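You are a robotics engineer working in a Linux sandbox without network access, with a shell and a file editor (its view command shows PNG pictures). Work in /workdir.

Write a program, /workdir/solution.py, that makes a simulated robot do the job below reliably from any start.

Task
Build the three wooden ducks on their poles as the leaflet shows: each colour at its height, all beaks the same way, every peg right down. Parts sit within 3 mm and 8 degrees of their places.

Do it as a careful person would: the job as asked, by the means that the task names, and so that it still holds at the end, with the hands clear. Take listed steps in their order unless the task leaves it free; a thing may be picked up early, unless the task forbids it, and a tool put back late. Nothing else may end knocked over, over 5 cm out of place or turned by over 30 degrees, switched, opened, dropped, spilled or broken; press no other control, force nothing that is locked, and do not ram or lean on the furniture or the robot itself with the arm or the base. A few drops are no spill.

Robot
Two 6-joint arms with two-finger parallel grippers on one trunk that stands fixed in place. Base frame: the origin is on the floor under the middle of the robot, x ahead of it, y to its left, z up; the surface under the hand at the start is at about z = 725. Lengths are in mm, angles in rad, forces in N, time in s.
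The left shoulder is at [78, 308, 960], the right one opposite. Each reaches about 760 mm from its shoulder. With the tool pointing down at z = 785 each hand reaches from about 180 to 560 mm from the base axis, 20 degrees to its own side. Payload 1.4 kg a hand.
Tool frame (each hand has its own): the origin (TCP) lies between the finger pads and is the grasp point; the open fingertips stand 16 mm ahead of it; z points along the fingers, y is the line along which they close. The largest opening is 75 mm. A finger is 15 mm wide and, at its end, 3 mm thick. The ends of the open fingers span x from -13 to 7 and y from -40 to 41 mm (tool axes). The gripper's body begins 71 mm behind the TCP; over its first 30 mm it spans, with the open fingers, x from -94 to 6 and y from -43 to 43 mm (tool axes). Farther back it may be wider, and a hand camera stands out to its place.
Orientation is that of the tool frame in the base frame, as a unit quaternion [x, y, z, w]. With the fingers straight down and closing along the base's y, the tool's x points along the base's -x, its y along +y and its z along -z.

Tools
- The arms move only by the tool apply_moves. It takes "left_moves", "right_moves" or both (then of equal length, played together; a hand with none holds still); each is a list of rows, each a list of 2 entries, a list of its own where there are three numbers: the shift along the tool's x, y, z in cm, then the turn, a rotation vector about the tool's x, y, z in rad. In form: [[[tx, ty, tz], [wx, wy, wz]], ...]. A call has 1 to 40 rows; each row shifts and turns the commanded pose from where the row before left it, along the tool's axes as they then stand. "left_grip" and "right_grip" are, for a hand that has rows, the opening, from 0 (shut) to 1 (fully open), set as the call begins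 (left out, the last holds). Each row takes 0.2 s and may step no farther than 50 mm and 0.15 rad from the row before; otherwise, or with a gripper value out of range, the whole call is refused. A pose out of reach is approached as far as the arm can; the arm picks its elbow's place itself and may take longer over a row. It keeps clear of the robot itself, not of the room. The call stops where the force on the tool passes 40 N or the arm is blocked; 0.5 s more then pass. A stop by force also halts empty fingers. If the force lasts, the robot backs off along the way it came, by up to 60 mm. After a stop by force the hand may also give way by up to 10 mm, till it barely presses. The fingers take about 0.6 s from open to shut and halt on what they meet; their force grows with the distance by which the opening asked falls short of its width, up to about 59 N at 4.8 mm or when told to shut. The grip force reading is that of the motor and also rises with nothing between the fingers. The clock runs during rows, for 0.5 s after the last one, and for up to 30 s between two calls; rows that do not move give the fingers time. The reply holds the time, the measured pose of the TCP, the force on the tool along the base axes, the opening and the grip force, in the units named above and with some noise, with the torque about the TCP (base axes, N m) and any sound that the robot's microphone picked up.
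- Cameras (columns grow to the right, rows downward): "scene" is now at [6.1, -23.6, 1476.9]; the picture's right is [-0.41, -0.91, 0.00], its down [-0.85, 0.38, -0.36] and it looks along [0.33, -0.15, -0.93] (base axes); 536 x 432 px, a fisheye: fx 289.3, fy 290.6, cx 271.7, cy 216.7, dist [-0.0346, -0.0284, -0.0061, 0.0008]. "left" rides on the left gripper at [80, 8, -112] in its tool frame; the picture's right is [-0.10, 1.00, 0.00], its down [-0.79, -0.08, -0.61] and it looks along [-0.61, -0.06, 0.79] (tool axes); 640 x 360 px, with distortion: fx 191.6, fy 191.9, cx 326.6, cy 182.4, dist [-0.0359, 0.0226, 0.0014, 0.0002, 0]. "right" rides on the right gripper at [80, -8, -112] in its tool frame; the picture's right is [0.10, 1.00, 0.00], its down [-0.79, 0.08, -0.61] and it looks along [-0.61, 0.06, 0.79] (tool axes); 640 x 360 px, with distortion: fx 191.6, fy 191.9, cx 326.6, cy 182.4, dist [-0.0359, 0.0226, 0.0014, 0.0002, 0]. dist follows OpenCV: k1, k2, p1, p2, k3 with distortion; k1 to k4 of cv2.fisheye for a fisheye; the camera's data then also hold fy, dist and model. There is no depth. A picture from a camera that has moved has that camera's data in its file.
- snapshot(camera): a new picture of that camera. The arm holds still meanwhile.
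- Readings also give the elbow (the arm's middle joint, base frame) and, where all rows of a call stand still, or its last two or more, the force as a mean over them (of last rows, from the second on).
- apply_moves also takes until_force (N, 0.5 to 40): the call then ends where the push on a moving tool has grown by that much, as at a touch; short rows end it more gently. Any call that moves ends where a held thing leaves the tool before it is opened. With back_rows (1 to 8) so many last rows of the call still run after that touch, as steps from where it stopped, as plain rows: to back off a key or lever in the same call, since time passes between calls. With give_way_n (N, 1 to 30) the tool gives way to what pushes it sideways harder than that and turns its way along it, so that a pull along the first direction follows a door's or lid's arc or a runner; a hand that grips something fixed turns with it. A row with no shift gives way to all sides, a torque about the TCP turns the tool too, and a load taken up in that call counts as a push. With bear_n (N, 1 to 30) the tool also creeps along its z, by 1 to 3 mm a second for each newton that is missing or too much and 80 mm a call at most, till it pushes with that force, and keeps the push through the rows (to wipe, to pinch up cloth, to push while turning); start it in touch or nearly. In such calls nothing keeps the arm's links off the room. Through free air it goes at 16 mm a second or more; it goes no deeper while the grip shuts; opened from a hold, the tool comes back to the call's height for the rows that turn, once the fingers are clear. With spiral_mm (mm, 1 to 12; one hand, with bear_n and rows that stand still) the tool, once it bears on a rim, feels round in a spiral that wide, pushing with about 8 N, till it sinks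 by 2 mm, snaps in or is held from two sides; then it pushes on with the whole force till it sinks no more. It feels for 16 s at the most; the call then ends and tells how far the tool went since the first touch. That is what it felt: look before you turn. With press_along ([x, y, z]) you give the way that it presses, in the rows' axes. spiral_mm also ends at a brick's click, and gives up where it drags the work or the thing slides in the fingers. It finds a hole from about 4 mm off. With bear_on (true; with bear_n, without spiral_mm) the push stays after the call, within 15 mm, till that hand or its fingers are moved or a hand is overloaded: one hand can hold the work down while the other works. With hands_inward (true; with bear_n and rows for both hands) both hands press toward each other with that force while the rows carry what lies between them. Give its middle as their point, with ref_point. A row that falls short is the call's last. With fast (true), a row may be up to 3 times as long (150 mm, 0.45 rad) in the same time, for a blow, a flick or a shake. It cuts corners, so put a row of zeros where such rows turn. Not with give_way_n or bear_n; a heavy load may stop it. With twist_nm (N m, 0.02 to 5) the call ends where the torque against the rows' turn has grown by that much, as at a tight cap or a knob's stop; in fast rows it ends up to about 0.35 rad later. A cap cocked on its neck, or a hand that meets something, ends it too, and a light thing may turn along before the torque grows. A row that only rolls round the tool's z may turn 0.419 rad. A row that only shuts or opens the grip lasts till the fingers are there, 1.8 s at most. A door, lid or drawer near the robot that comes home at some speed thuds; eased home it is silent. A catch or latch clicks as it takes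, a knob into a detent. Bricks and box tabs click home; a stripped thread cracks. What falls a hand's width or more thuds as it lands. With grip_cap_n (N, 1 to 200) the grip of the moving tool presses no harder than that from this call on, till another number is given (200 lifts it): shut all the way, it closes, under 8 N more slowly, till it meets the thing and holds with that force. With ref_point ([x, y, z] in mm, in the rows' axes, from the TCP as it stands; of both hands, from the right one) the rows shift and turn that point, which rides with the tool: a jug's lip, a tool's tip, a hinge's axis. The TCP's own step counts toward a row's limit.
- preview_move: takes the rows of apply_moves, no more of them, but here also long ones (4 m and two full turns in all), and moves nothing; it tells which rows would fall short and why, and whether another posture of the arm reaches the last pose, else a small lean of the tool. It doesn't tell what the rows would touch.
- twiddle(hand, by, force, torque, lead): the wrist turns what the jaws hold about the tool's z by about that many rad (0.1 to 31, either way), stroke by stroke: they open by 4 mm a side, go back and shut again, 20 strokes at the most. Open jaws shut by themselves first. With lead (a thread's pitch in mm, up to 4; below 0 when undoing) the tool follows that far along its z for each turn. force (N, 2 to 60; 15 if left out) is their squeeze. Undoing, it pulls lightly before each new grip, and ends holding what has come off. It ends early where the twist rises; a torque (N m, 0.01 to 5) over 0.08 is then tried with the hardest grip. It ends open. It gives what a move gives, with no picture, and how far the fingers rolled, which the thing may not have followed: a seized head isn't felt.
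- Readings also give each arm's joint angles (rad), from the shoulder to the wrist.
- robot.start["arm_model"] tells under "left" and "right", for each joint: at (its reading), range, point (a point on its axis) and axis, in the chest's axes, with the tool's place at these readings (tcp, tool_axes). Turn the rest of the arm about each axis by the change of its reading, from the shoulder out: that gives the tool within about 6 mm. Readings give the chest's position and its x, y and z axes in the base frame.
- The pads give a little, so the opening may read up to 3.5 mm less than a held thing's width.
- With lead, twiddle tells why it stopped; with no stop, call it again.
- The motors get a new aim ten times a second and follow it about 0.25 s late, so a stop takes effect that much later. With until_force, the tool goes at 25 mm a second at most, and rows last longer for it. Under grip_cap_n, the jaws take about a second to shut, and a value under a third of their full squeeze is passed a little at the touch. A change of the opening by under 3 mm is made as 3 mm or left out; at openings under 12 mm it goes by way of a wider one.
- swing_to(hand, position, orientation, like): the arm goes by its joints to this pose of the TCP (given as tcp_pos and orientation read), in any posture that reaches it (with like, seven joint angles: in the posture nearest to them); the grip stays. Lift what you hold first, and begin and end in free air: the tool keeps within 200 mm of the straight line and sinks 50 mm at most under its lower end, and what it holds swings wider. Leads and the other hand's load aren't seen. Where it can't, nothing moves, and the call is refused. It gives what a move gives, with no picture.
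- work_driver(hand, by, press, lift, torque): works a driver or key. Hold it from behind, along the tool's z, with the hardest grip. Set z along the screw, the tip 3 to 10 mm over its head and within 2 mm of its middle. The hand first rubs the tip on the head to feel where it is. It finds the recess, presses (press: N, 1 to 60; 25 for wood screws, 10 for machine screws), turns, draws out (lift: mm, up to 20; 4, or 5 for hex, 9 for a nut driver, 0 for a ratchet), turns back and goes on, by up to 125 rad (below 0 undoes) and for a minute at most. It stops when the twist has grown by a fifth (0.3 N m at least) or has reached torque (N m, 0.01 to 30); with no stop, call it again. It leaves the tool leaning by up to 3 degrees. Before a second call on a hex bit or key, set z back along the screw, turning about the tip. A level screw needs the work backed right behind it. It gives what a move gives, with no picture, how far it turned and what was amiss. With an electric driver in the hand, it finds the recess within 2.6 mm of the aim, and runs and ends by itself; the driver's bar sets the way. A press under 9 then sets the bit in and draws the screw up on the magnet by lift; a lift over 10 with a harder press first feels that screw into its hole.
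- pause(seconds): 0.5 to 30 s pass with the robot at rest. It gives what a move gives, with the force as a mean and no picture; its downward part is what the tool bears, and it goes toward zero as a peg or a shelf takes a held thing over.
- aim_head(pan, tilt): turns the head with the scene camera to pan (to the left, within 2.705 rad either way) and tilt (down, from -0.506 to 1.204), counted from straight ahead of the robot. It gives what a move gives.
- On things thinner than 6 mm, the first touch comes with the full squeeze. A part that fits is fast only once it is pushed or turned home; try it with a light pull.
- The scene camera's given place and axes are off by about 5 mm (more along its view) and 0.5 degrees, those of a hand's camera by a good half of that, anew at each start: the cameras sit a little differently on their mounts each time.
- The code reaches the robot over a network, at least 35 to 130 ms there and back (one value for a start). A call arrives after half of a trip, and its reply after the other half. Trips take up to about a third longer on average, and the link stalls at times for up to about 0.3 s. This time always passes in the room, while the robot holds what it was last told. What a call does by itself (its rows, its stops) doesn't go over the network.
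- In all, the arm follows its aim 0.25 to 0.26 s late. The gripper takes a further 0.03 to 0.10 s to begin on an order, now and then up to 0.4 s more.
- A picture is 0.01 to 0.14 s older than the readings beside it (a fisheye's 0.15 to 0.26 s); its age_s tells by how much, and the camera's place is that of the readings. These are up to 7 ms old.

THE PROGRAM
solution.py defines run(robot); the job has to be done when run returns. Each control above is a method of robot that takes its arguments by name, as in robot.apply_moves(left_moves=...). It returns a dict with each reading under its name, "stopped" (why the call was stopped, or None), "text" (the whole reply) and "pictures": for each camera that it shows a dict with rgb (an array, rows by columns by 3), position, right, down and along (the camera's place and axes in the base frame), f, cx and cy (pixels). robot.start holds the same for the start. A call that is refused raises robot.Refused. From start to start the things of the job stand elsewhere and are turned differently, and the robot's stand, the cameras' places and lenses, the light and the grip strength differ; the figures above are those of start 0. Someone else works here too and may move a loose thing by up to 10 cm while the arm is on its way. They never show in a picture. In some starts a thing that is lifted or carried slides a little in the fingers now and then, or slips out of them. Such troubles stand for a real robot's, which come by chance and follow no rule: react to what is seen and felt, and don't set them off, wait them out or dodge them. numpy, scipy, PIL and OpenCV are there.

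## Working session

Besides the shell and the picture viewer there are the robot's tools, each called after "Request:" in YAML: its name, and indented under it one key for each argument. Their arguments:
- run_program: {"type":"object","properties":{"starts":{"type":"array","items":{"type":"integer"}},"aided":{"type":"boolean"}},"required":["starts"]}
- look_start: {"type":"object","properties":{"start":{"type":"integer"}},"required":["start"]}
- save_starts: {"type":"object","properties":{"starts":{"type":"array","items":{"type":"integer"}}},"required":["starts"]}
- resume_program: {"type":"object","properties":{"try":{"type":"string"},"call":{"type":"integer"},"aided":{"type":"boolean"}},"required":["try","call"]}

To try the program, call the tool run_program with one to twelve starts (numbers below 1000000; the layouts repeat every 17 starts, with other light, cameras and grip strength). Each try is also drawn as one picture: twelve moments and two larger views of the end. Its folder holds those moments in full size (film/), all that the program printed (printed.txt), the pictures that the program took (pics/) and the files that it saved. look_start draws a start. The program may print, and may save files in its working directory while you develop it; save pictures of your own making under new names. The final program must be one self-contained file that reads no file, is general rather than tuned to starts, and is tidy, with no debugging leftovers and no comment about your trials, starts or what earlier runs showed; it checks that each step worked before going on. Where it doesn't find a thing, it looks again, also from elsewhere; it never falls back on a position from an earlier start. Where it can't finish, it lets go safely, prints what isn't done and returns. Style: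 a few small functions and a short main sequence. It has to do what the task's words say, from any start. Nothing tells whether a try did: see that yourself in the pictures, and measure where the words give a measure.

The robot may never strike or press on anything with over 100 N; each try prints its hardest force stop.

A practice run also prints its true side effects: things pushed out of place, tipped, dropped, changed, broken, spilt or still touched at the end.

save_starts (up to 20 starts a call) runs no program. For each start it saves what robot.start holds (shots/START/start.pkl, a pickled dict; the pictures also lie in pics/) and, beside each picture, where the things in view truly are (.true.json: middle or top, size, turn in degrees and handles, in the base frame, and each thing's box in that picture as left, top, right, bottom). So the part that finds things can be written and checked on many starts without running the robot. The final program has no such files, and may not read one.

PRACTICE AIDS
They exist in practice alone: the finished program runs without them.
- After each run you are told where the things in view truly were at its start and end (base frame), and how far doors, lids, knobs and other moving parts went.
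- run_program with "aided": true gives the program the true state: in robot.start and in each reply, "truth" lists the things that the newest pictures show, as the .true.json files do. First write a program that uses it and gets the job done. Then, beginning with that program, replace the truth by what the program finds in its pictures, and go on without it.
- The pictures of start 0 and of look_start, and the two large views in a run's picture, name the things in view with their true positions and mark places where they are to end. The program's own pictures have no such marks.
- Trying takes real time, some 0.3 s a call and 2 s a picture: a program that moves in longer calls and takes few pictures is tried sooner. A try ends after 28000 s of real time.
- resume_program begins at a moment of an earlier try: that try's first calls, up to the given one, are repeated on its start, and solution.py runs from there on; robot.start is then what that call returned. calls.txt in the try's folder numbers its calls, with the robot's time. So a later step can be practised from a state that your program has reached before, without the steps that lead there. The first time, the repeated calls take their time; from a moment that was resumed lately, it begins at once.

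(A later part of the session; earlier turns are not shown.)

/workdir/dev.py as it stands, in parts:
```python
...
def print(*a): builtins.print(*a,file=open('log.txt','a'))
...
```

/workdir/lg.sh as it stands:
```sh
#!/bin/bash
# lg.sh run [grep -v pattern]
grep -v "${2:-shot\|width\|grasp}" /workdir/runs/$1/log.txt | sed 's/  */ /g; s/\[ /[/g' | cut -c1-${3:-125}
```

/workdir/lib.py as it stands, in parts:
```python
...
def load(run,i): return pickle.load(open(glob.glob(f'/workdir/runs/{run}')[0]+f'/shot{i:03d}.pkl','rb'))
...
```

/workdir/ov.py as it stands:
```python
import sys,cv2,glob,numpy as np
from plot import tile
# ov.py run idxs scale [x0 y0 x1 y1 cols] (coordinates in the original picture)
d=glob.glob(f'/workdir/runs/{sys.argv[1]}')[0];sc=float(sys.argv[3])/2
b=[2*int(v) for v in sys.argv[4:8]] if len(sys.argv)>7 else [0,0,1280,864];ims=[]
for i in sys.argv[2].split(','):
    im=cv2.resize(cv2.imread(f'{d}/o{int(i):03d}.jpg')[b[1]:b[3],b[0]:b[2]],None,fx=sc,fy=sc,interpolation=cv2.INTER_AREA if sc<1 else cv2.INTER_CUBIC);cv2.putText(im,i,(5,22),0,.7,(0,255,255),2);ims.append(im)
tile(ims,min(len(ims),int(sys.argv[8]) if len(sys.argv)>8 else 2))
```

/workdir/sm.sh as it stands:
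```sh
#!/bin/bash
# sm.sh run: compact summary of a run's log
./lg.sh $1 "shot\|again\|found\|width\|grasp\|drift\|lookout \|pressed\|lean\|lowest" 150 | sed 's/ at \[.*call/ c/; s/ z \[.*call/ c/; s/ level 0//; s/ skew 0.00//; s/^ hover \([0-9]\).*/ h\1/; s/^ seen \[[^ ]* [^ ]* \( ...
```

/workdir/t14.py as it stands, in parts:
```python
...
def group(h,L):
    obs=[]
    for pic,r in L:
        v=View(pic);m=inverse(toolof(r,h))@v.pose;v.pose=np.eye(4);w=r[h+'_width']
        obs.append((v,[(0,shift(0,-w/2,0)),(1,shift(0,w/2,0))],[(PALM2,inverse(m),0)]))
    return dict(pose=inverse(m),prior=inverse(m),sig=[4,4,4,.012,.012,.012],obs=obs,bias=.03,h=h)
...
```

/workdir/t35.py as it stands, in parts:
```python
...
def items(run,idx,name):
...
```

View /workdir/v/a.png

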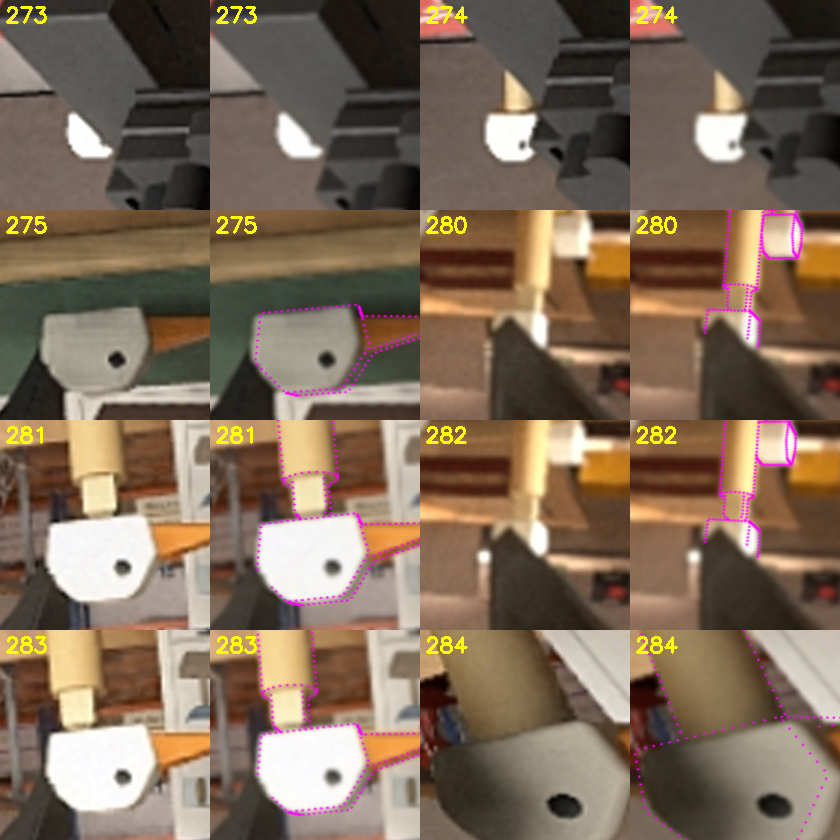

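```bash
cd /workdir; python3 - <<'E'
import pickle
for i in list(range(274,286)):
    p=pickle.load(open(f'runs/036_start1/shot{i:03d}.pkl','rb'));r=p['read']
    print(i,p['cam'],r['time_s'],r['left_width'],r['left_grasp_force'],r['left_ft_force'],r['left_tcp_pos'])
E
grep -c "left the tool" runs/03[3-6]*/log.txt; grep -B12 -A3 "left the tool; the commanded pose is now the measured one$" runs/03[3-6]*/log.txt | grep "PICK\|TO \|heard\|STOP" | cut -c1-170
```

```text
274 left 1604.0 74.5 0.1 [-2.9, -0.6, 2.5] [485.1, 301.3, 747.5]
275 left 1609.9 41.2 49.7 [-2.8, 0.2, 2.8] [489.1, 301.8, 748.7]
276 right 1624.3 41.0 48.7 [-7.1, 2.7, -2.6] [608.8, 62.7, 1011.9]
277 left 1624.3 41.0 48.7 [-7.1, 2.7, -2.6] [608.8, 62.7, 1011.9]
278 right 1629.1 41.0 48.8 [-3.0, 1.5, -0.8] [611.0, 64.4, 989.3]
279 left 1629.1 41.0 48.8 [-3.0, 1.5, -0.8] [611.0, 64.4, 989.3]
280 right 1641.5 41.0 48.9 [-5.9, 3.2, -2.6] [607.1, 62.7, 980.5]
281 left 1641.5 41.0 48.9 [-5.9, 3.2, -2.6] [607.1, 62.7, 980.5]
282 right 1654.4 41.0 48.7 [-0.7, 1.2, -0.6] [605.1, 67.2, 981.6]
283 left 1654.4 41.0 48.7 [-0.7, 1.2, -0.6] [605.1, 67.2, 981.6]
284 left 1671.7 75.1 0.1 [0.3, -0.3, 1.7] [517.3, 88.4, 860.9]
285 left 1677.3 75.1 0.1 [-0.8, 1.2, -1.7] [458.6, 161.8, 882.1]
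runs/034_start4/log.txt:0
runs/035_start1/log.txt:0
runs/035_start12/log.txt:0
runs/035_start2/log.txt:0
runs/035_start3/log.txt:0
runs/035_start4/log.txt:0
runs/035_start5/log.txt:0
runs/035_start8/log.txt:0
runs/036_start1/log.txt:3
runs/036_start12/log.txt:0
runs/036_start34/log.txt:3
runs/036_start41/log.txt:0
runs/036_start43/log.txt:0
runs/036_start44/log.txt:0
runs/036_start45/log.txt:0
runs/036_start48/log.txt:0
runs/036_start49/log.txt:0
runs/036_start1/log.txt:STOP apply_moves stopped in row 2 (left hand): the held thing left the tool; the commanded pose is now the measured one
runs/036_start1/log.txt-TEXT 667 heard: thud, thud, thud
runs/036_start34/log.txt:STOP apply_moves stopped in row 17 (right hand): the held thing left the tool; the commanded pose is now the measured one
```

```bash
cd /workdir; sed -n 352,420p runs/036_start1/log.txt | grep -v "again" | cut -c1-150
```

```text
PICK head left cost 0.9 level 0 skew 0.00 at [ 8.1   7.13 17.5 ] z [ 0.64 -0.14 -0.76] call 492
    shot 210 l [ 1.7 -1.   3.2] felt 0.96 stand 0.91 head 0.66 t 1.4
    shot 211 l [-0.   1.6  0.3] felt 0.97 stand 0.91 head 0.74 t 1.3
    shot 212 l [ 0.1  0.1 -0.1] felt 0.97 stand 0.94 head 0.67 t 1.2
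  grasp miss [ 0.22 -0.36 -0.15] [ 0.16 -0.16 -0.27]
  width 41.8 44.2
    shot 213 l [-0.1 -0.1 -0.1] felt 0.99 stand 0.95 head 0.66 t 1.1
TO 0 cost 0.1 [596.98 146.18 898.75] z [ 0.68  0.06 -0.73] call 503
  lookout [-108.45 -225.95   38.98] own [-141.74   13.16   55.4 ]
    shot 214 rl [ 2.1 -2.1  0.7] [-1.  -1.5  2.6] felt 0.99 stand 0.86 short po 0.54 red body 0.80 head 0.76 neck 0.79 t 2.0
  drift [-3.92  1.06 -6.99]
    shot 216 rl [-0.1 -0.   0.1] [ 0.6  2.1 -0.1] felt 0.98 stand 0.81 short po 0.62 red body 0.78 head 0.84 neck 0.76 t 1.8
    shot 218 rl [-0.2 -0.1  0. ] [-0.   0.1  0.5] felt 0.76 stand 0.83 short po 0.75 red body 0.92 head 0.78 neck 0.82 t 1.1
    shot 220 rl [-0.1 -0.1  0. ] [0.  0.4 0.4] felt 0.66 stand 0.84 short po 0.76 red body 0.90 head 0.66 neck 0.80 t 3.5
  hover 5 [ 1.78 -0.95  3.49] [-0.18 -0.42  0.  ] [-0.4   0.05 -1.8 ]
    lean [-0.62  0.15  0.05]
    stir [3.55 1.11 0.55]
    stir [3.1  0.93 0.54]
    stir [4.11 2.53 0.57]
    shot 222 rl [-0.1 -0.   0. ] [ 0.6  0.1 -0.1] felt 0.74 stand 0.89 short po 0.73 red body 0.69 head 0.67 neck 0.69 t 1.6
  seat [ 0.02 -0.73  1.69] [-2.6  -2.32 -1.82]
    shot 224 rl [-0.  0. -0.] [-0.1  0.4  0.1] felt 0.85 stand 0.83 short po 0.74 red body 0.57 head 0.64 neck 0.67 t 3.1
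    shot 226 rl [-0.  0. -0.] [-0.2  0.3  0.1] felt 0.88 stand 0.81 short po 0.68 red body 0.56 head 0.62 neck 0.66 t 2.6
  hover 1 [ 3.39 -0.85  6.77] [-0.4   0.18  0.  ] [-0.15  0.13 -1.72]
    lean [-1.7   0.68 -1.39]
    stir [ 1.84  1.3  -1.2 ]
    stir [ 1.47  1.73 -1.44]
    stir [ 0.09  2.73 -1.15]
    shot 228 rl [-0.  0. -0.] [ 0.2 -0.6 -0.1] felt 0.95 stand 0.86 short po 0.76 red body 0.54 head 0.60 neck 0.56 t 2.8
  seat [-2.37 -1.04 -0.01] [-1.99 -3.55 -2.16]
    shot 230 rl [ 0.  0. -0.] [0.  0.8 0.5] felt 0.94 stand 0.85 short po 0.76 red body 0.55 head 0.64 neck 0.66 t 3.6
    shot 232 rl [ 0. -0.  0.] [-0.  -0.2  0. ] felt 0.93 stand 0.78 short po 0.74 red body 0.54 head 0.61 neck 0.64 t 3.1
  hover 1 [2.09 0.02 2.62] [0.62 0.41 0.  ] [-0.12 -0.01 -1.19]
    lean [-5.93  1.73 -8.29]
  pressed [ 1.23  1.58 -9.71]
    shot 234 rl [-0. -0.  0.] [-0.3 -1.1  0.1] felt 0.97 stand 0.79 short po 0.80 red body 0.56 head 0.66 neck 0.58 t 2.9
  seat [-0.11  0.37 -8.34] [-1.37 -0.08 -0.2 ]
    shot 236 rl [-0.  0. -0.] [0.3 1.1 0.5] felt 0.97 stand 0.90 head 0.50 t 1.6
  after 0.50 [ 0.13 -0.    0.57  0.03 -0.03 -0.93]
    shot 238 l [ 0.4 -0.8 -0.4] felt 0.97 stand 0.89 head 0.58 t 1.0
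```

```bash
cd /workdir; for f in runs/0[2-3]*/log.txt; do if grep -q "STOP.*left the tool" $f; then echo "== $f"; awk '/^PICK/{p=$0} /^TO /{t=$0} /STOP.*left the tool/{print p; print t; print; s=6} s>0&&/heard|found/{print; s--}' $f | cut -c1-150 | head -8; fi; done
```

```text
== runs/032_start4/log.txt
PICK yellow body left cost 0.2 level 0 skew 0.00 at [25.48 12.31 11.65] z [ 0.26  0.24 -0.94] call 295
TO 16 cost 2.7 [547.7   83.89 745.44] z [ 0.95  0.09 -0.31] call 281
STOP apply_moves stopped in row 8 (left hand): the held thing left the tool; the commanded pose is now the measured one
  found yellow body 0.93 [530.17 103.46 744.9 ] -0.03
MISHAP no neck was found call 760
  found neck 0.48 [ 438.27 -343.09  737.74] -0.02
MISHAP no neck was found call 852
  found neck 0.44 [754.35  72.8  738.2 ] 0.20
== runs/036_start1/log.txt
PICK head left cost 0.8 level 0 skew 0.00 at [ 8.1   8.5  16.13] z [ 0.75  0.   -0.66] call 638
TO 0 cost 0.4 [598.76  47.28 959.27] z [ 0.77 -0.02 -0.64] call 648
STOP apply_moves stopped in row 2 (left hand): the held thing left the tool; the commanded pose is now the measured one
TEXT 667 heard: thud, thud, thud
MISHAP no head was found call 791
MISHAP no head was found call 912
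MISHAP no head was found call 1033
MISHAP no head was found call 1154
== runs/036_start34/log.txt
PICK head right cost 0.3 level 0 skew 0.00 at [ 8.1   8.5  16.13] z [ 0.54  0.53 -0.66] call 636
TO 0 cost 0.0 [518.5  -95.3  958.75] z [ 0.77  0.01 -0.63] call 650
STOP apply_moves stopped in row 17 (right hand): the held thing left the tool; the commanded pose is now the measured one
  found head 0.54 [518.62 -82.01 964.21] 1.00
```

```bash
cd /workdir; n=$(grep -n "STOP.*left the tool" runs/036_start34/log.txt | cut -d: -f1); sed -n $((n-22)),$((n+30))p runs/036_start34/log.txt | grep -v again | cut -c1-170
```

```text
  grasp miss [0.16 0.55 0.37] [-0.32  0.19  0.08]
  width 40.8 44.2
    shot 279 r [-0.1  0.5  0.1] felt 0.98 head 0.77 t 0.2
TO 0 cost 0.0 [518.5  -95.3  958.75] z [ 0.77  0.01 -0.63] call 650
  lookout [-54.73 264.75  29.66] own [-149.69    1.47   43.4 ]
    shot 280 lr [0.9 1.4 1. ] [-3.1 -2.  -0.3] felt 0.94 stand 0.47 long pol 0.58 yellow b 0.88 head 0.73 neck 0.79 t 3.1
  drift [-4.12 -1.5  -7.76]
    shot 282 lr [-0.1 -0.   0.2] [ 1.2 -2.3  1.3] felt 0.94 stand 0.61 long pol 0.43 yellow b 0.88 head 0.75 neck 0.77 t 3.1
    shot 284 lr [-0.  -0.   0.1] [ 0.  -0.8  0.5] felt 0.81 stand 0.65 long pol 0.63 yellow b 0.84 head 0.66 neck 0.77 t 4.8
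    shot 286 lr [ 0. -0. -0.] [-0.1  0.1  0.3] felt 0.73 stand 0.49 long pol 0.59 yellow b 0.81 head 0.64 neck 0.82 t 4.1
  hover 2 [3.11 1.49 6.2 ] [-0.18  0.28  0.  ] [-0.57 -0.08  0.18]
    lean [-5.59 -2.67 -8.45]
STOP apply_moves stopped in row 17 (right hand): the held thing left the tool; the commanded pose is now the measured one
TEXT 666 stopped in row 17 (right hand): the held thing left the tool; the commanded pose is now the measured one
MISHAP the right arm did not get there: stopped in row 17 (right hand): the held thing left the tool; the commanded pose is now the measured one call 666
  LOST head
    shot 288 r [ 0.6 -1.   0.7] felt 0.85 stand 0.64 t 1.0
    shot 289 r [-0.1  0.7  0.3] felt 0.99 stand 0.64 t 1.2
    shot 290 r [0.5 1.1 0. ] felt 0.96 stand 0.87 t 0.6
    shot 291 l [-0.1 -0.3 -0.2] felt 0.72 stand 0.64 t 0.8
    shot 292 l [-0.5 -2.  -0.4] felt 0.90 stand 0.58 t 1.5
    shot 293 l [ 0.1 -0.1  1.6] felt 0.98 stand 0.79 t 0.6
    shot 294 l [-0.2 -0.8  0.4] felt 0.77 stand 0.72 t 0.5
    shot 295 l [-0.6 -0.8  0.9] felt 1.00 stand 0.74 t 0.6
    shot 296 r [ 1.7 -1.5  0.4] felt 0.97 stand 0.88 t 0.7
    shot 297 r [ 1.1  0.4 -2.5] felt 0.93 stand 0.75 t 0.6
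    shot 298 r [1.1 0.  0.4] felt 1.00 stand 0.95 t 0.7
    shot 299 r [ 1.  -0.3  1.6] felt 1.00 stand 0.90 t 0.6
    shot 300 r [ 0.8  0.5 -2.8] felt 0.98 stand 0.73 t 0.6
    shot 301 r [ 0.6 -1.4 -0.6] felt 0.97 stand 0.87 t 0.7
    shot 302 r [ 0.7 -1.   0.4] felt 0.93 stand 0.83 t 0.6
    shot 303 r [ 0.9 -1.2 -0.2] felt 0.97 stand 0.73 t 0.6
  found head 0.54 [518.62 -82.01 964.21] 1.00
    shot 304 r [ 0.6 -1.1 -0.8] felt 0.98 stand 0.76 head 0.78 t 0.6
    shot 305 r [-0.2 -1.9 -1.1] felt 1.00 stand 0.68 head 0.92 t 0.4
    shot 306 r [ 0.1 -0.8 -0.5] felt 0.99 stand 0.93 long pol 0.70 t 0.5
    shot 307 r [-0.6  1.6  0.5] felt 0.99 stand 0.62 long pol 0.49 t 1.6
```

```bash
cd /workdir; cat > ins.py <<'E'
import sys,re,glob,collections
rows=collections.defaultdict(list)
for f in sorted(glob.glob('runs/03[5-9]*/log.txt')+glob.glob('runs/0[4-9]*/log.txt')):
    if len(sys.argv)>1 and not any(a in f for a in sys.argv[1:]): continue
    pick=None;cur=None
    for l in open(f):
        if l.startswith('PICK'):
            name=' '.join(l.split(' left ')[0].split(' right ')[0].split()[1:]);at=[float(x) for x in re.search(r'at \[([^]]*)\]',l).group(1).split()]
            kind=name.split()[-1]
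            if kind=='head': kind+='X' if abs(at[0]-8.1)<.01 else 'Y' if at[1]==0 else 'Z'
            if kind=='body': kind+='Y' if at[1]==0 else 'Z'
            cur=[kind,0,f.split('/')[1]]
        elif l.startswith('  hover'): cur[1]+=1
        elif l.startswith('  after'): rows[cur[0]].append(str(cur[1]));cur[1]=0
        elif l.startswith('MISHAP') and cur and cur[1]: rows[cur[0]].append('F%d(%s)'%(cur[1],cur[2]));cur[1]=0
for k,v in rows.items(): print(k,dict(collections.Counter(v)))
E
python3 ins.py
```

```text
pole {'1': 45, '2': 2, '6': 1}
bodyY {'1': 26}
neck {'1': 39, '2': 2}
headX {'1': 24, 'F1(035_start12)': 1, 'F1(035_start3)': 1, 'F4(035_start3)': 1, '2': 1, '3': 1, 'F1(036_start1)': 1, 'F1(036_start34)': 1}
bodyZ {'1': 19, '3': 1}
headY {'2': 1, '1': 8}
```

```bash
cd /workdir; ./sm.sh 036_start44 260 | head -40
```

```text
P short pole right cost 0.4 c 39 TO 3 0.0 h3 s S-11.38 OK0.71
P middle pole right cost 0.1 c 78 TO 3 0.0 h1 s s s S-8.29 OK0.69
P long pole right cost 0.2 c 122 TO 3 0.0 h4 s S-12.02 OK0.80
P red body right cost 3.1 level 1 c 163 TO 38 4.7
P red body right cost 3.5 level 1 c 189 TO 47 5.4
P red body left cost 3.2 level 1 c 216 TO 1 2.7 LOST head
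P red body right cost 0.6 c 249 TO 5 3.0
P red body left cost 1.0 c 275 TO 10 3.8
P red body left cost 1.9 c 299 TO 8 2.4
P red body left cost 2.5 c 327 TO 0 0.7DEV right [0.93 -32.4 43.15 -8.4 -3.25 -4.72] h3 S-10.84 OK0.65
P blue body left cost 3.7 level 1 c 370 TO 16 3.2
P blue body left cost 1.0 c 402 TO 3 1.7 LOST blue bodyDEV right [6.12 -40.04 63.58 -22.18 7.86 7.83]
P blue body left cost 0.5 c 472 TO 0 0.1
  MISHAP the blue body has slid in the fingers, or its seat has moved call 488 TO 3 3.0
P blue body left cost 0.5 c 507 TO 0 0.5DEV right [-0.73 -32.8 40.17 -21.9 13.31 10.9 ] h3 S-10.9 OK0.79
P yellow body left cost 2.4 level 1 c 542 TO 148 3.9
P yellow body left cost 3.0 level 1 c 565 TO 16 2.9
  MISHAP the yellow body has slid in the fingers call 577 TO 10 2.5 LOST yellow body
P yellow body left cost 6.3 level 2 c 596
P yellow body left cost 5.3 level 2 c 620
P yellow body left cost 6.1 level 2 c 642
P yellow body left cost 10.0 level 4 c 664 LOST red body LOST short poleDEV right [4.65 -36.44 50.7 -29.65 8.61 5.37]DEV right [7.89 -33.01 41.44 -22.05 -6.8 -9.6 ]DEV right [0.04 -36.93 50.8 -13.67 11.56 4.09]DEV left [-1.96 -53.11 62.11 -16.38 -6.59 3.99]DEV
```

```bash
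cd /workdir; n=$(grep -n "PICK blue body" runs/036_start44/log.txt | head -1 | cut -d: -f1); sed -n "$n,\$p" runs/036_start44/log.txt | sed 's/  */ /g; s/\[ /[/g' | grep -v "again\|width\|DEV" | cut -c1-150 | head -170
```

```text
PICK blue body left cost 3.7 level 1 skew 0.00 at [-3.11 0. 27.05] z [0.24 -0.25 -0.94] call 370
 shot 155 l [-0.7 -2.1 -0. ] felt 0.92 stand 0.60 blue bod 0.94 t 0.8
 shot 156 l [0.7 1.8 -0. ] felt 0.79 stand 0.53 blue bod 0.67 t 1.1
 shot 157 l [0.2 0.6 -0.3] felt 0.81 stand 0.58 blue bod 0.63 t 0.8
 grasp miss [-0.7 2.93 -1.95] [-0.36 -0.21 0.09]
 shot 158 l [-0.1 0. -0.1] felt 0.86 stand 0.48 blue bod 0.65 t 0.9
 grasp miss [1.4 -1.23 -0.27] [0.13 0.19 -0.02]
 shot 159 l [0.2 0.2 -0.1] felt 0.88 stand 0.56 blue bod 0.55 t 0.9
TO 16 cost 3.2 [556.27 196.15 745.44] z [0.71 0.52 -0.47] call 382
 shot 160 l [0.3 -0.8 -0.1] felt 0.68 blue bod 0.74 t 0.4
 shot 161 l [0.7 0.5 -0.6] felt 0.86 blue bod 0.49 t 0.5
 shot 162 l [0. -0.6 -0.1] felt 0.80 blue bod 0.53 t 0.5
 lowest 734.6140046697452
 shot 163 l [-0.7 -1.4 -0.8] felt 0.92 stand 0.54 blue bod 0.57 t 1.4
 shot 164 l [0.4 -0.2 0.3] felt 0.93 blue bod 0.73 t 0.3
 shot 165 l [0.5 1.3 0.6] felt 0.93 stand 0.59 head 0.51 t 1.9
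 shot 166 l [-0.5 0.2 0.6] felt 0.90 stand 0.46 head 0.36 t 1.5
 shot 167 l [0.7 -0.6 0.7] felt 0.97 stand 0.56 head 0.50 t 1.8
 shot 168 l [0. -0.8 0.5] felt 0.92 head 0.74 t 0.2
PICK blue body left cost 1.0 level 0 skew 0.00 at [18.73 12.9 11.65] z [0.15 -0.06 -0.99] call 402
 shot 169 l [0.4 0.9 -0.9] felt 0.92 stand 0.47 blue bod 0.55 t 1.4
 shot 170 l [0.2 -0.3 0.3] felt 0.90 stand 0.50 blue bod 0.45 t 1.3
 shot 171 l [0.2 0. -0.3] felt 0.95 stand 0.68 blue bod 0.41 t 1.0
 grasp miss [0.99 0.9 -1.35] [-0.94 -0.84 -1.05]
 shot 172 l [-0.1 -0.2 -0.1] felt 0.95 stand 0.69 blue bod 0.38 t 0.8
TO 3 cost 1.7 [528.26 179.93 746.9 ] z [0.03 0.18 -0.98] call 412
 shot 173 l [-0.5 -1.4 -0.9] felt 0.97 stand 0.48 blue bod 0.65 t 1.2
 shot 174 l [1. 1.3 0.4] felt 0.95 stand 0.05 blue bod 0.81 t 1.0
 shot 175 l [-0.2 0.2 0.4] felt 0.91 blue bod 0.71 t 0.3
 lowest 733.729327161737
 shot 176 l [-0.4 -2. -0.2] felt 0.79 stand 0.44 blue bod 0.34 t 1.3
 shot 177 l [0.5 1.2 0.1] felt 0.99 stand 0.55 blue bod 0.53 t 2.2
 shot 178 l [-0.1 0.8 -0.1] felt 0.89 stand 0.34 blue bod 0.55 t 1.2
 shot 179 l [-0.7 -1.6 -0.6] felt 0.90 stand 0.52 blue bod 0.49 t 1.2
 LOST blue body
 shot 180 l [0.4 1.9 0.8] felt 0.91 stand 0.52 t 0.9
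 shot 181 l [-0.2 -1. 0.3] felt 0.92 stand 0.60 t 1.4
 shot 182 l [0.2 0.7 0.1] felt 0.95 stand 0.49 t 1.0
 shot 183 l [-0.4 -1.6 -0.5] felt 0.90 stand 0.55 t 0.8
 shot 184 l [-0.2 -1.3 -1. ] felt 0.96 t 0.3
 shot 185 l [-0.6 -1.4 -1.5] felt 0.90 stand 0.52 t 0.9
 shot 186 l [0.7 1.3 0.3] felt 0.85 stand 0.56 t 1.0
 shot 187 l [0.4 1. 0. ] felt 0.86 stand 0.42 t 1.1
 shot 188 l [-0.6 -1.5 -0. ] felt 0.83 stand 0.50 t 0.7
 shot 189 l [0.9 1.1 0.1] felt 0.93 stand 0.60 t 1.5
 shot 190 l [0.6 1.1 -0.4] felt 0.89 stand 0.60 t 1.5
 shot 191 r [-0. -0.3 -1.8] felt 0.74 stand 0.54 t 0.8
 shot 192 r [-0. 0.7 0.8] felt 0.98 stand 0.61 t 1.2
 shot 193 r [1.2 -0.8 0.1] felt 0.97 stand 0.51 t 1.1
 shot 194 r [-0.4 -1.4 -1.2] felt 0.85 stand 0.40 t 1.1
 shot 195 r [0.4 -2. -1.2] felt 0.97 stand 0.48 t 1.2
 shot 196 r [0.3 -1.2 -0.1] felt 0.97 stand 0.43 t 1.1
 shot 197 r [0.1 1.1 -0.8] felt 0.95 stand 0.59 t 0.9
 shot 198 r [1. -2.1 -0.2] felt 0.93 stand 0.50 t 0.8
 shot 199 l [-0.5 0.7 0.3] felt 0.91 stand 0.58 t 0.8
 shot 200 l [0.2 0.4 0.7] felt 0.95 stand 0.22 t 0.7
 found blue body 0.61 [543.48 175.47 743.99] 0.01
PICK blue body left cost 0.5 level 0 skew 0.00 at [25.48 12.31 11.65] z [-0.05 -0.34 -0.94] call 472
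 shot 201 l [0.8 -0.7 -1. ] felt 0.98 stand 0.49 blue bod 0.66 t 1.0
 shot 202 l [0.4 2.5 -0.5] felt 0.98 stand 0.29 blue bod 0.68 t 0.9
 shot 203 l [0.1 -0. -0.6] felt 0.98 stand 0.10 blue bod 0.61 t 0.7
 grasp miss [-1.35 1.78 0.19] [-0.17 -0.53 -0.32]
 shot 204 l [0.1 0.2 -0.2] felt 0.99 stand 0.40 blue bod 0.75 t 0.4
 grasp miss [-0.31 -0.56 0.77] [0.57 0.55 0.15]
 shot 205 l [-0.3 0.1 -0.2] felt 0.98 stand 0.30 blue bod 0.63 t 0.9
TO 0 cost 0.1 [618.18 -159.88 870.29] z [0.94 -0.34 -0.01] call 484
 lookout [-106.91 -204.21 33.79] own [-141.02 -10.11 17.97]
 shot 206 rl [0.6 -3.8 -0.4] [-0.3 0.1 -3.2] felt 0.92 stand 0.37 middle p 0.66 blue bod 0.77 t 3.7
MISHAP the blue body has slid in the fingers, or its seat has moved call 488
 shot 208 r [0.8 -2.6 -1.1] felt 0.95 stand 0.45 t 2.1
 shot 209 r [-0.4 0.9 -1. ] felt 0.95 stand 0.63 t 2.0
TO 3 cost 3.0 [543.96 188.01 746.9 ] z [0.2 0.57 -0.79] call 494
 shot 210 l [1.1 -1.1 -1.2] felt 0.98 stand 0.70 blue bod 0.57 t 0.8
 shot 211 l [0.2 0.4 -0. ] felt 0.95 stand 0.71 blue bod 0.56 t 0.8
 shot 212 l [-0.1 -0.4 -0.2] felt 0.99 stand 0.62 blue bod 0.60 t 1.1
 lowest 733.4064191244785
 shot 213 l [0. -1.6 0.5] felt 0.93 blue bod 0.65 t 0.7
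 shot 214 l [0. -1.4 -0.5] felt 0.91 stand 0.61 blue bod 0.60 t 1.4
PICK blue body left cost 0.5 level 0 skew 0.00 at [18.73 12.9 11.65] z [-0.05 -0.16 -0.99] call 507
 shot 215 l [0.3 0.8 -1.3] felt 0.96 stand 0.73 blue bod 0.49 t 0.8
 shot 216 l [0.4 -0.2 0.8] felt 0.97 stand 0.76 blue bod 0.42 t 0.7
 shot 217 l [0.2 0.3 0.1] felt 0.96 stand 0.79 blue bod 0.31 t 1.0
 grasp miss [-0.51 1.45 -2.93] [-0.21 -0.17 0.09]
 shot 218 l [-0.1 0.1 0. ] felt 0.95 stand 0.81 blue bod 0.37 t 1.0
 grasp miss [0.17 0.65 -0.97] [0.11 0.01 0.05]
 shot 219 l [0.1 0. 0. ] felt 0.96 stand 0.72 blue bod 0.27 t 0.8
TO 0 cost 0.5 [616.73 -159.29 870. ] z [0.98 0.19 -0. ] call 519
 lookout [-32.19 -257.07 41.6 ] own [-107.52 -78.67 17.36]
 shot 220 rl [-0.3 -2.6 -1.1] [-2. -1. -2.1] felt 0.92 stand 0.41 middle p 0.72 blue bod 0.75 t 1.4
 drift [-1.06 1.28 -13.85]
 shot 222 rl [0.9 -0.1 -0.4] [2. 2.6 -0. ] felt 0.93 stand 0.45 middle p 0.71 blue bod 0.69 t 1.8
 shot 224 rl [0. -0. -0.2] [-0.1 -0.3 -0.6] felt 0.91 stand 0.42 middle p 0.62 blue bod 0.68 t 2.3
 hover 3 [-0.13 -0.09 2.43] [-0.32 0.14 0. ] [0.28 0.11 -1.35]
 lean [-1.29 1.2 -10.45]
 pressed [3. 1.45 -10.01]
 shot 226 rl [0. -0.1 -0.1] [-1.3 -1.7 -1.3] felt 0.76 stand 0.32 middle p 0.76 blue bod 0.54 t 2.6
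 seat [-0.22 -0.51 -10.9 ] [-0.89 0.76 -1.08]
 shot 228 rl [0.7 0.3 -1.9] [0.2 1.5 -1.5] felt 0.89 stand 0.51 blue bod 0.79 t 2.9
 after 0.79 [0.02 -0.05 0.76 0.06 -0.13 -0.17]
PICK yellow body left cost 2.4 level 1 skew 0.00 at [-1.58 0. 23.96] z [0.02 -0.17 -0.99] call 542
 shot 230 l [1.9 -0.6 1.1] felt 0.98 yellow b 0.97 t 0.2
 shot 231 l [-0.4 -0.4 -0.1] felt 0.99 yellow b 0.94 t 0.2
 shot 232 l [0.2 -0.3 -0. ] felt 0.98 yellow b 0.95 t 0.2
 grasp miss [0.98 0.51 -0.96] [-0.06 0.16 0. ]
 shot 233 l [0.2 -0.2 -0.1] felt 0.99 yellow b 0.89 t 0.2
TO 148 cost 3.9 [533.39 182.59 736. ] z [-0.08 -0.17 -0.98] call 553
 shot 234 l [1.1 -0.5 -0.1] felt 0.95 stand 0.49 yellow b 0.92 t 0.9
 shot 235 l [-0.4 0.1 0.2] felt 0.98 stand 0.47 yellow b 0.90 t 0.7
 shot 236 l [0. -0.5 0.1] felt 0.93 stand 0.45 yellow b 0.84 t 0.6
 lowest 733.9203429126833
 shot 237 l [-0.4 -0.6 -0.4] felt 0.97 stand 0.45 yellow b 0.90 t 1.4
 shot 238 l [-0.8 -1.9 1.2] felt 0.98 stand 0.53 yellow b 0.92 t 1.3
PICK yellow body left cost 3.0 level 1 skew 0.00 at [1.58 0. 27.46] z [0.07 0.15 -0.99] call 565
 shot 239 l [-0.1 -2.1 -0.4] felt 0.94 stand 0.67 yellow b 0.99 t 1.3
 shot 240 l [-0.4 -2.8 0.3] felt 0.97 stand 0.61 yellow b 0.98 t 1.1
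 shot 241 l [-0.3 -0.6 0.3] felt 0.99 stand 0.67 yellow b 0.98 t 0.8
 grasp miss [0.3 0.3 -1.84] [-0.28 -0.24 -0.07]
 shot 242 l [-0.1 -0.3 -0.2] felt 0.95 stand 0.68 yellow b 0.85 t 0.3
TO 16 cost 2.9 [530.95 277.52 745.44] z [0.39 0.78 -0.49] call 575
 shot 243 l [0.2 -0.7 -0.5] felt 0.91 yellow b 0.51 t 0.5
MISHAP the yellow body has slid in the fingers call 577
TO 10 cost 2.5 [532.32 313.93 761.39] z [0.59 -0.65 -0.48] call 578
 shot 244 l [0.6 -1.7 -0.6] felt 0.92 stand 0.74 yellow b 0.57 t 0.8
 shot 245 l [0.1 2.3 -0.7] felt 0.90 stand 0.86 yellow b 0.56 t 1.2
 shot 246 l [0.1 -0.2 -0. ] felt 0.79 stand 0.86 yellow b 0.78 t 0.8
 lowest 732.8750224965377
 shot 247 l [-0.7 -0.8 -0. ] felt 0.95 yellow b 0.02 t 0.7
 shot 248 l [0.3 -0.1 -0.1] felt 0.93 stand 0.49 yellow b 0.05 t 1.9
 LOST yellow body
 shot 249 l [-0.9 -1.4 0.6] felt 0.82 stand 0.50 t 0.7
 shot 250 l [0.1 -1.4 1.2] felt 0.95 stand 0.44 t 1.3
 shot 251 l [-0.1 0.9 1.2] felt 0.94 stand 0.60 t 1.1
 found yellow body 0.78 [524.53 308.66 745.47] 0.00
PICK yellow body left cost 6.3 level 2 skew 0.00 at [21. -13.1 11.65] z [-0.01 -0.01 -1. ] call 596
 shot 252 l [0.4 -1.8 0. ] felt 0.92 yellow b 0.80 t 0.2
 shot 253 l [0.2 -0.4 0. ] felt 0.81 yellow b 0.73 t 0.2
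 shot 254 l [0. 0.3 0.2] felt 0.81 yellow b 0.62 t 0.5
 grasp miss [0.79 1.35 -1.87] [0.22 -0.54 -0.03]
 shot 255 l [-0.1 -0.1 -0.2] felt 0.88 yellow b 0.66 t 0.5
 grasp miss [-0.66 -0.35 0.51] [-0.15 -0.34 0.01]
 shot 256 l [-0.2 -0.3 -0.2] felt 0.86 yellow b 0.70 t 0.2
 shot 257 l [0.4 0.1 -0.1] felt 0.94 stand 0.49 yellow b 0.62 t 1.8
 shot 258 l [0. -0.4 -0.1] felt 0.96 stand 0.50 yellow b 0.61 t 1.4
 shot 259 l [-0. 0.2 0. ] felt 0.97 stand 0.55 yellow b 0.63 t 1.6
 lowest 735.4233893873994
 shot 260 l [-0. -0.1 -0.6] felt 0.96 stand 0.36 red body 0.78 t 0.9
 shot 261 l [-0.7 -0.1 -0.9] felt 0.84 stand 0.45 red body 0.74 t 0.8
PICK yellow body left cost 5.3 level 2 skew 0.00 at [18.73 -12.9 11.65] z [-0.04 -0.23 -0.97] call 620
 shot 262 l [-0.4 -0.9 0.6] felt 0.87 stand 0.51 yellow b 0.83 t 0.8
 shot 263 l [1.4 2.2 0.3] felt 0.90 stand 0.49 yellow b 0.82 t 0.8
 shot 264 l [0.2 0.1 -0.2] felt 0.88 stand 0.41 yellow b 0.83 t 0.6
 grasp miss [-0.3 0.91 -1.12] [0.17 -0.34 -0.28]
 shot 265 l [0.1 0.1 0. ] felt 0.78 stand 0.39 yellow b 0.61 t 0.9
 shot 266 l [-0.1 -3.3 -0.5] felt 0.98 stand 0.93 yellow b 0.65 t 0.7
 shot 267 l [0.2 2.3 0. ] felt 0.99 stand 0.82 yellow b 0.65 t 0.9
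 shot 268 l [-0. -0.4 0.1] felt 1.00 stand 0.96 yellow b 0.50 t 0.6
 lowest 736.3420119643705
 shot 269 l [-0.6 -0.8 -0.1] felt 0.93 stand 0.54 yellow b 0.79 t 1.5
 shot 270 l [-0.4 -0.6 0.9] felt 0.98 yellow b 0.83 t 0.3
PICK yellow body left cost 6.1 level 2 skew 0.00 at [-7.27 -12.9 11.65] z [0.03 0.17 -0.98] call 642
 shot 271 l [-0.1 -1.6 -0.6] felt 0.96 yellow b 0.87 t 0.2
 shot 272 l [0.5 -0.6 0.9] felt 0.91 yellow b 0.90 t 0.2
 shot 273 l [0.1 -0.5 -0.1] felt 0.80 yellow b 0.88 t 0.2
 grasp miss [1.24 -0.33 -0.84] [0.26 0.15 0.01]
 shot 274 l [-0.3 0. -0.2] felt 0.85 yellow b 0.79 t 0.7
 shot 275 l [0.3 0.9 0.9] felt 0.96 yellow b 0.74 t 0.4
 shot 276 l [0. -0.3 -0.3] felt 0.96 yellow b 0.74 t 0.4
 shot 277 l [0.1 -0.3 0.1] felt 0.96 yellow b 0.71 t 0.4
 lowest 736.5587272279325
 shot 278 l [-0.1 -1.4 0.2] felt 0.91 yellow b 0.74 t 0.3
```

```bash
cd /workdir; python3 ov.py 036_start44 166,180,203,206 1.0; n=$(grep -n "PICK yellow body left cost 6.1" runs/036_start44/log.txt | head -1 | cut -d: -f1); sed -n "$((n+10)),\$p" runs/036_start44/log.txt | sed 's/  */ /g; s/\[ /[/g' | grep -v "width\|DEV" | cut -c1-130 | head -40
```

```text
 shot 277 l [0.1 -0.3 0.1] felt 0.96 yellow b 0.71 t 0.4
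 lowest 736.5587272279325
 shot 278 l [-0.1 -1.4 0.2] felt 0.91 yellow b 0.74 t 0.3
 again stand 0.68 -> 0.65 42 -> 39
 shot 279 l [0.5 0.9 1.5] felt 0.96 stand 0.68 yellow b 0.84 t 0.9
PICK yellow body left cost 10.0 level 4 skew 0.00 at [-15.04 -8.42 11.65] z [0.57 -0.51 -0.64] call 664
 again yellow body 0.62 -> 0.62 82 -> 82
 shot 280 l [-0.2 -0.9 -0.1] felt 0.92 stand 0.76 yellow b 0.62 t 1.0
 again yellow body 0.60 -> 0.64 73 -> 78
 shot 281 l [0.4 1.7 0.5] felt 0.88 stand 0.77 yellow b 0.60 t 1.2
 again stand 0.45 -> 0.58 49 -> 53
 again yellow body 0.55 -> 0.55 61 -> 61
 shot 282 l [0.2 0.8 0.1] felt 0.69 stand 0.45 yellow b 0.55 t 1.9
 grasp miss [-0.15 -0.51 -1.68] [-0.1 0.05 -0.27]
 again felt 0.68 -> 0.76 115 -> 125
 again stand 0.52 -> 0.60 52 -> 62
 again yellow body 0.58 -> 0.59 58 -> 61
 shot 283 l [-0. 0.2 0. ] felt 0.68 stand 0.52 yellow b 0.58 t 2.7
 again yellow body 0.68 -> 0.64 72 -> 66
 shot 284 l [0.7 2.3 -0.6] felt 0.91 stand 0.72 yellow b 0.68 t 1.3
 again stand 0.64 -> 0.29 19 -> 16
 again yellow body 0.66 -> 0.65 74 -> 74
 shot 285 l [0.4 0.6 0.1] felt 0.75 stand 0.64 yellow b 0.66 t 1.9
 again stand 0.42 -> 0.08 11 -> 6
 again yellow body 0.53 -> 0.55 54 -> 55
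 shot 286 l [0.1 0.2 0. ] felt 0.71 stand 0.42 yellow b 0.53 t 1.9
 lowest 734.8526518751119
 again stand 0.45 -> 0.46 41 -> 41
 again short pole 0.46 -> 0.43 50 -> 50
 shot 287 l [0.4 1.3 0.2] felt 0.95 stand 0.45 short po 0.46 t 1.3
 again stand 0.43 -> 0.42 46 -> 45
 again short pole 0.50 -> 0.61 31 -> 36
 shot 288 l [0.5 0. 0.5] felt 0.92 stand 0.43 short po 0.50 t 1.3
 again stand 0.41 -> 0.42 42 -> 42
 again short pole 0.44 -> 0.34 45 -> 41
 shot 289 l [-0.5 -0.3 -0.5] felt 0.90 stand 0.41 short po 0.44 t 1.1
 again stand 0.50 -> 0.49 45 -> 44
 again short pole 0.44 -> 0.41 16 -> 13
 shot 290 l [0.2 1.6 0.5] felt 0.97 stand 0.50 short po 0.44 t 1.1
 LOST red body
```

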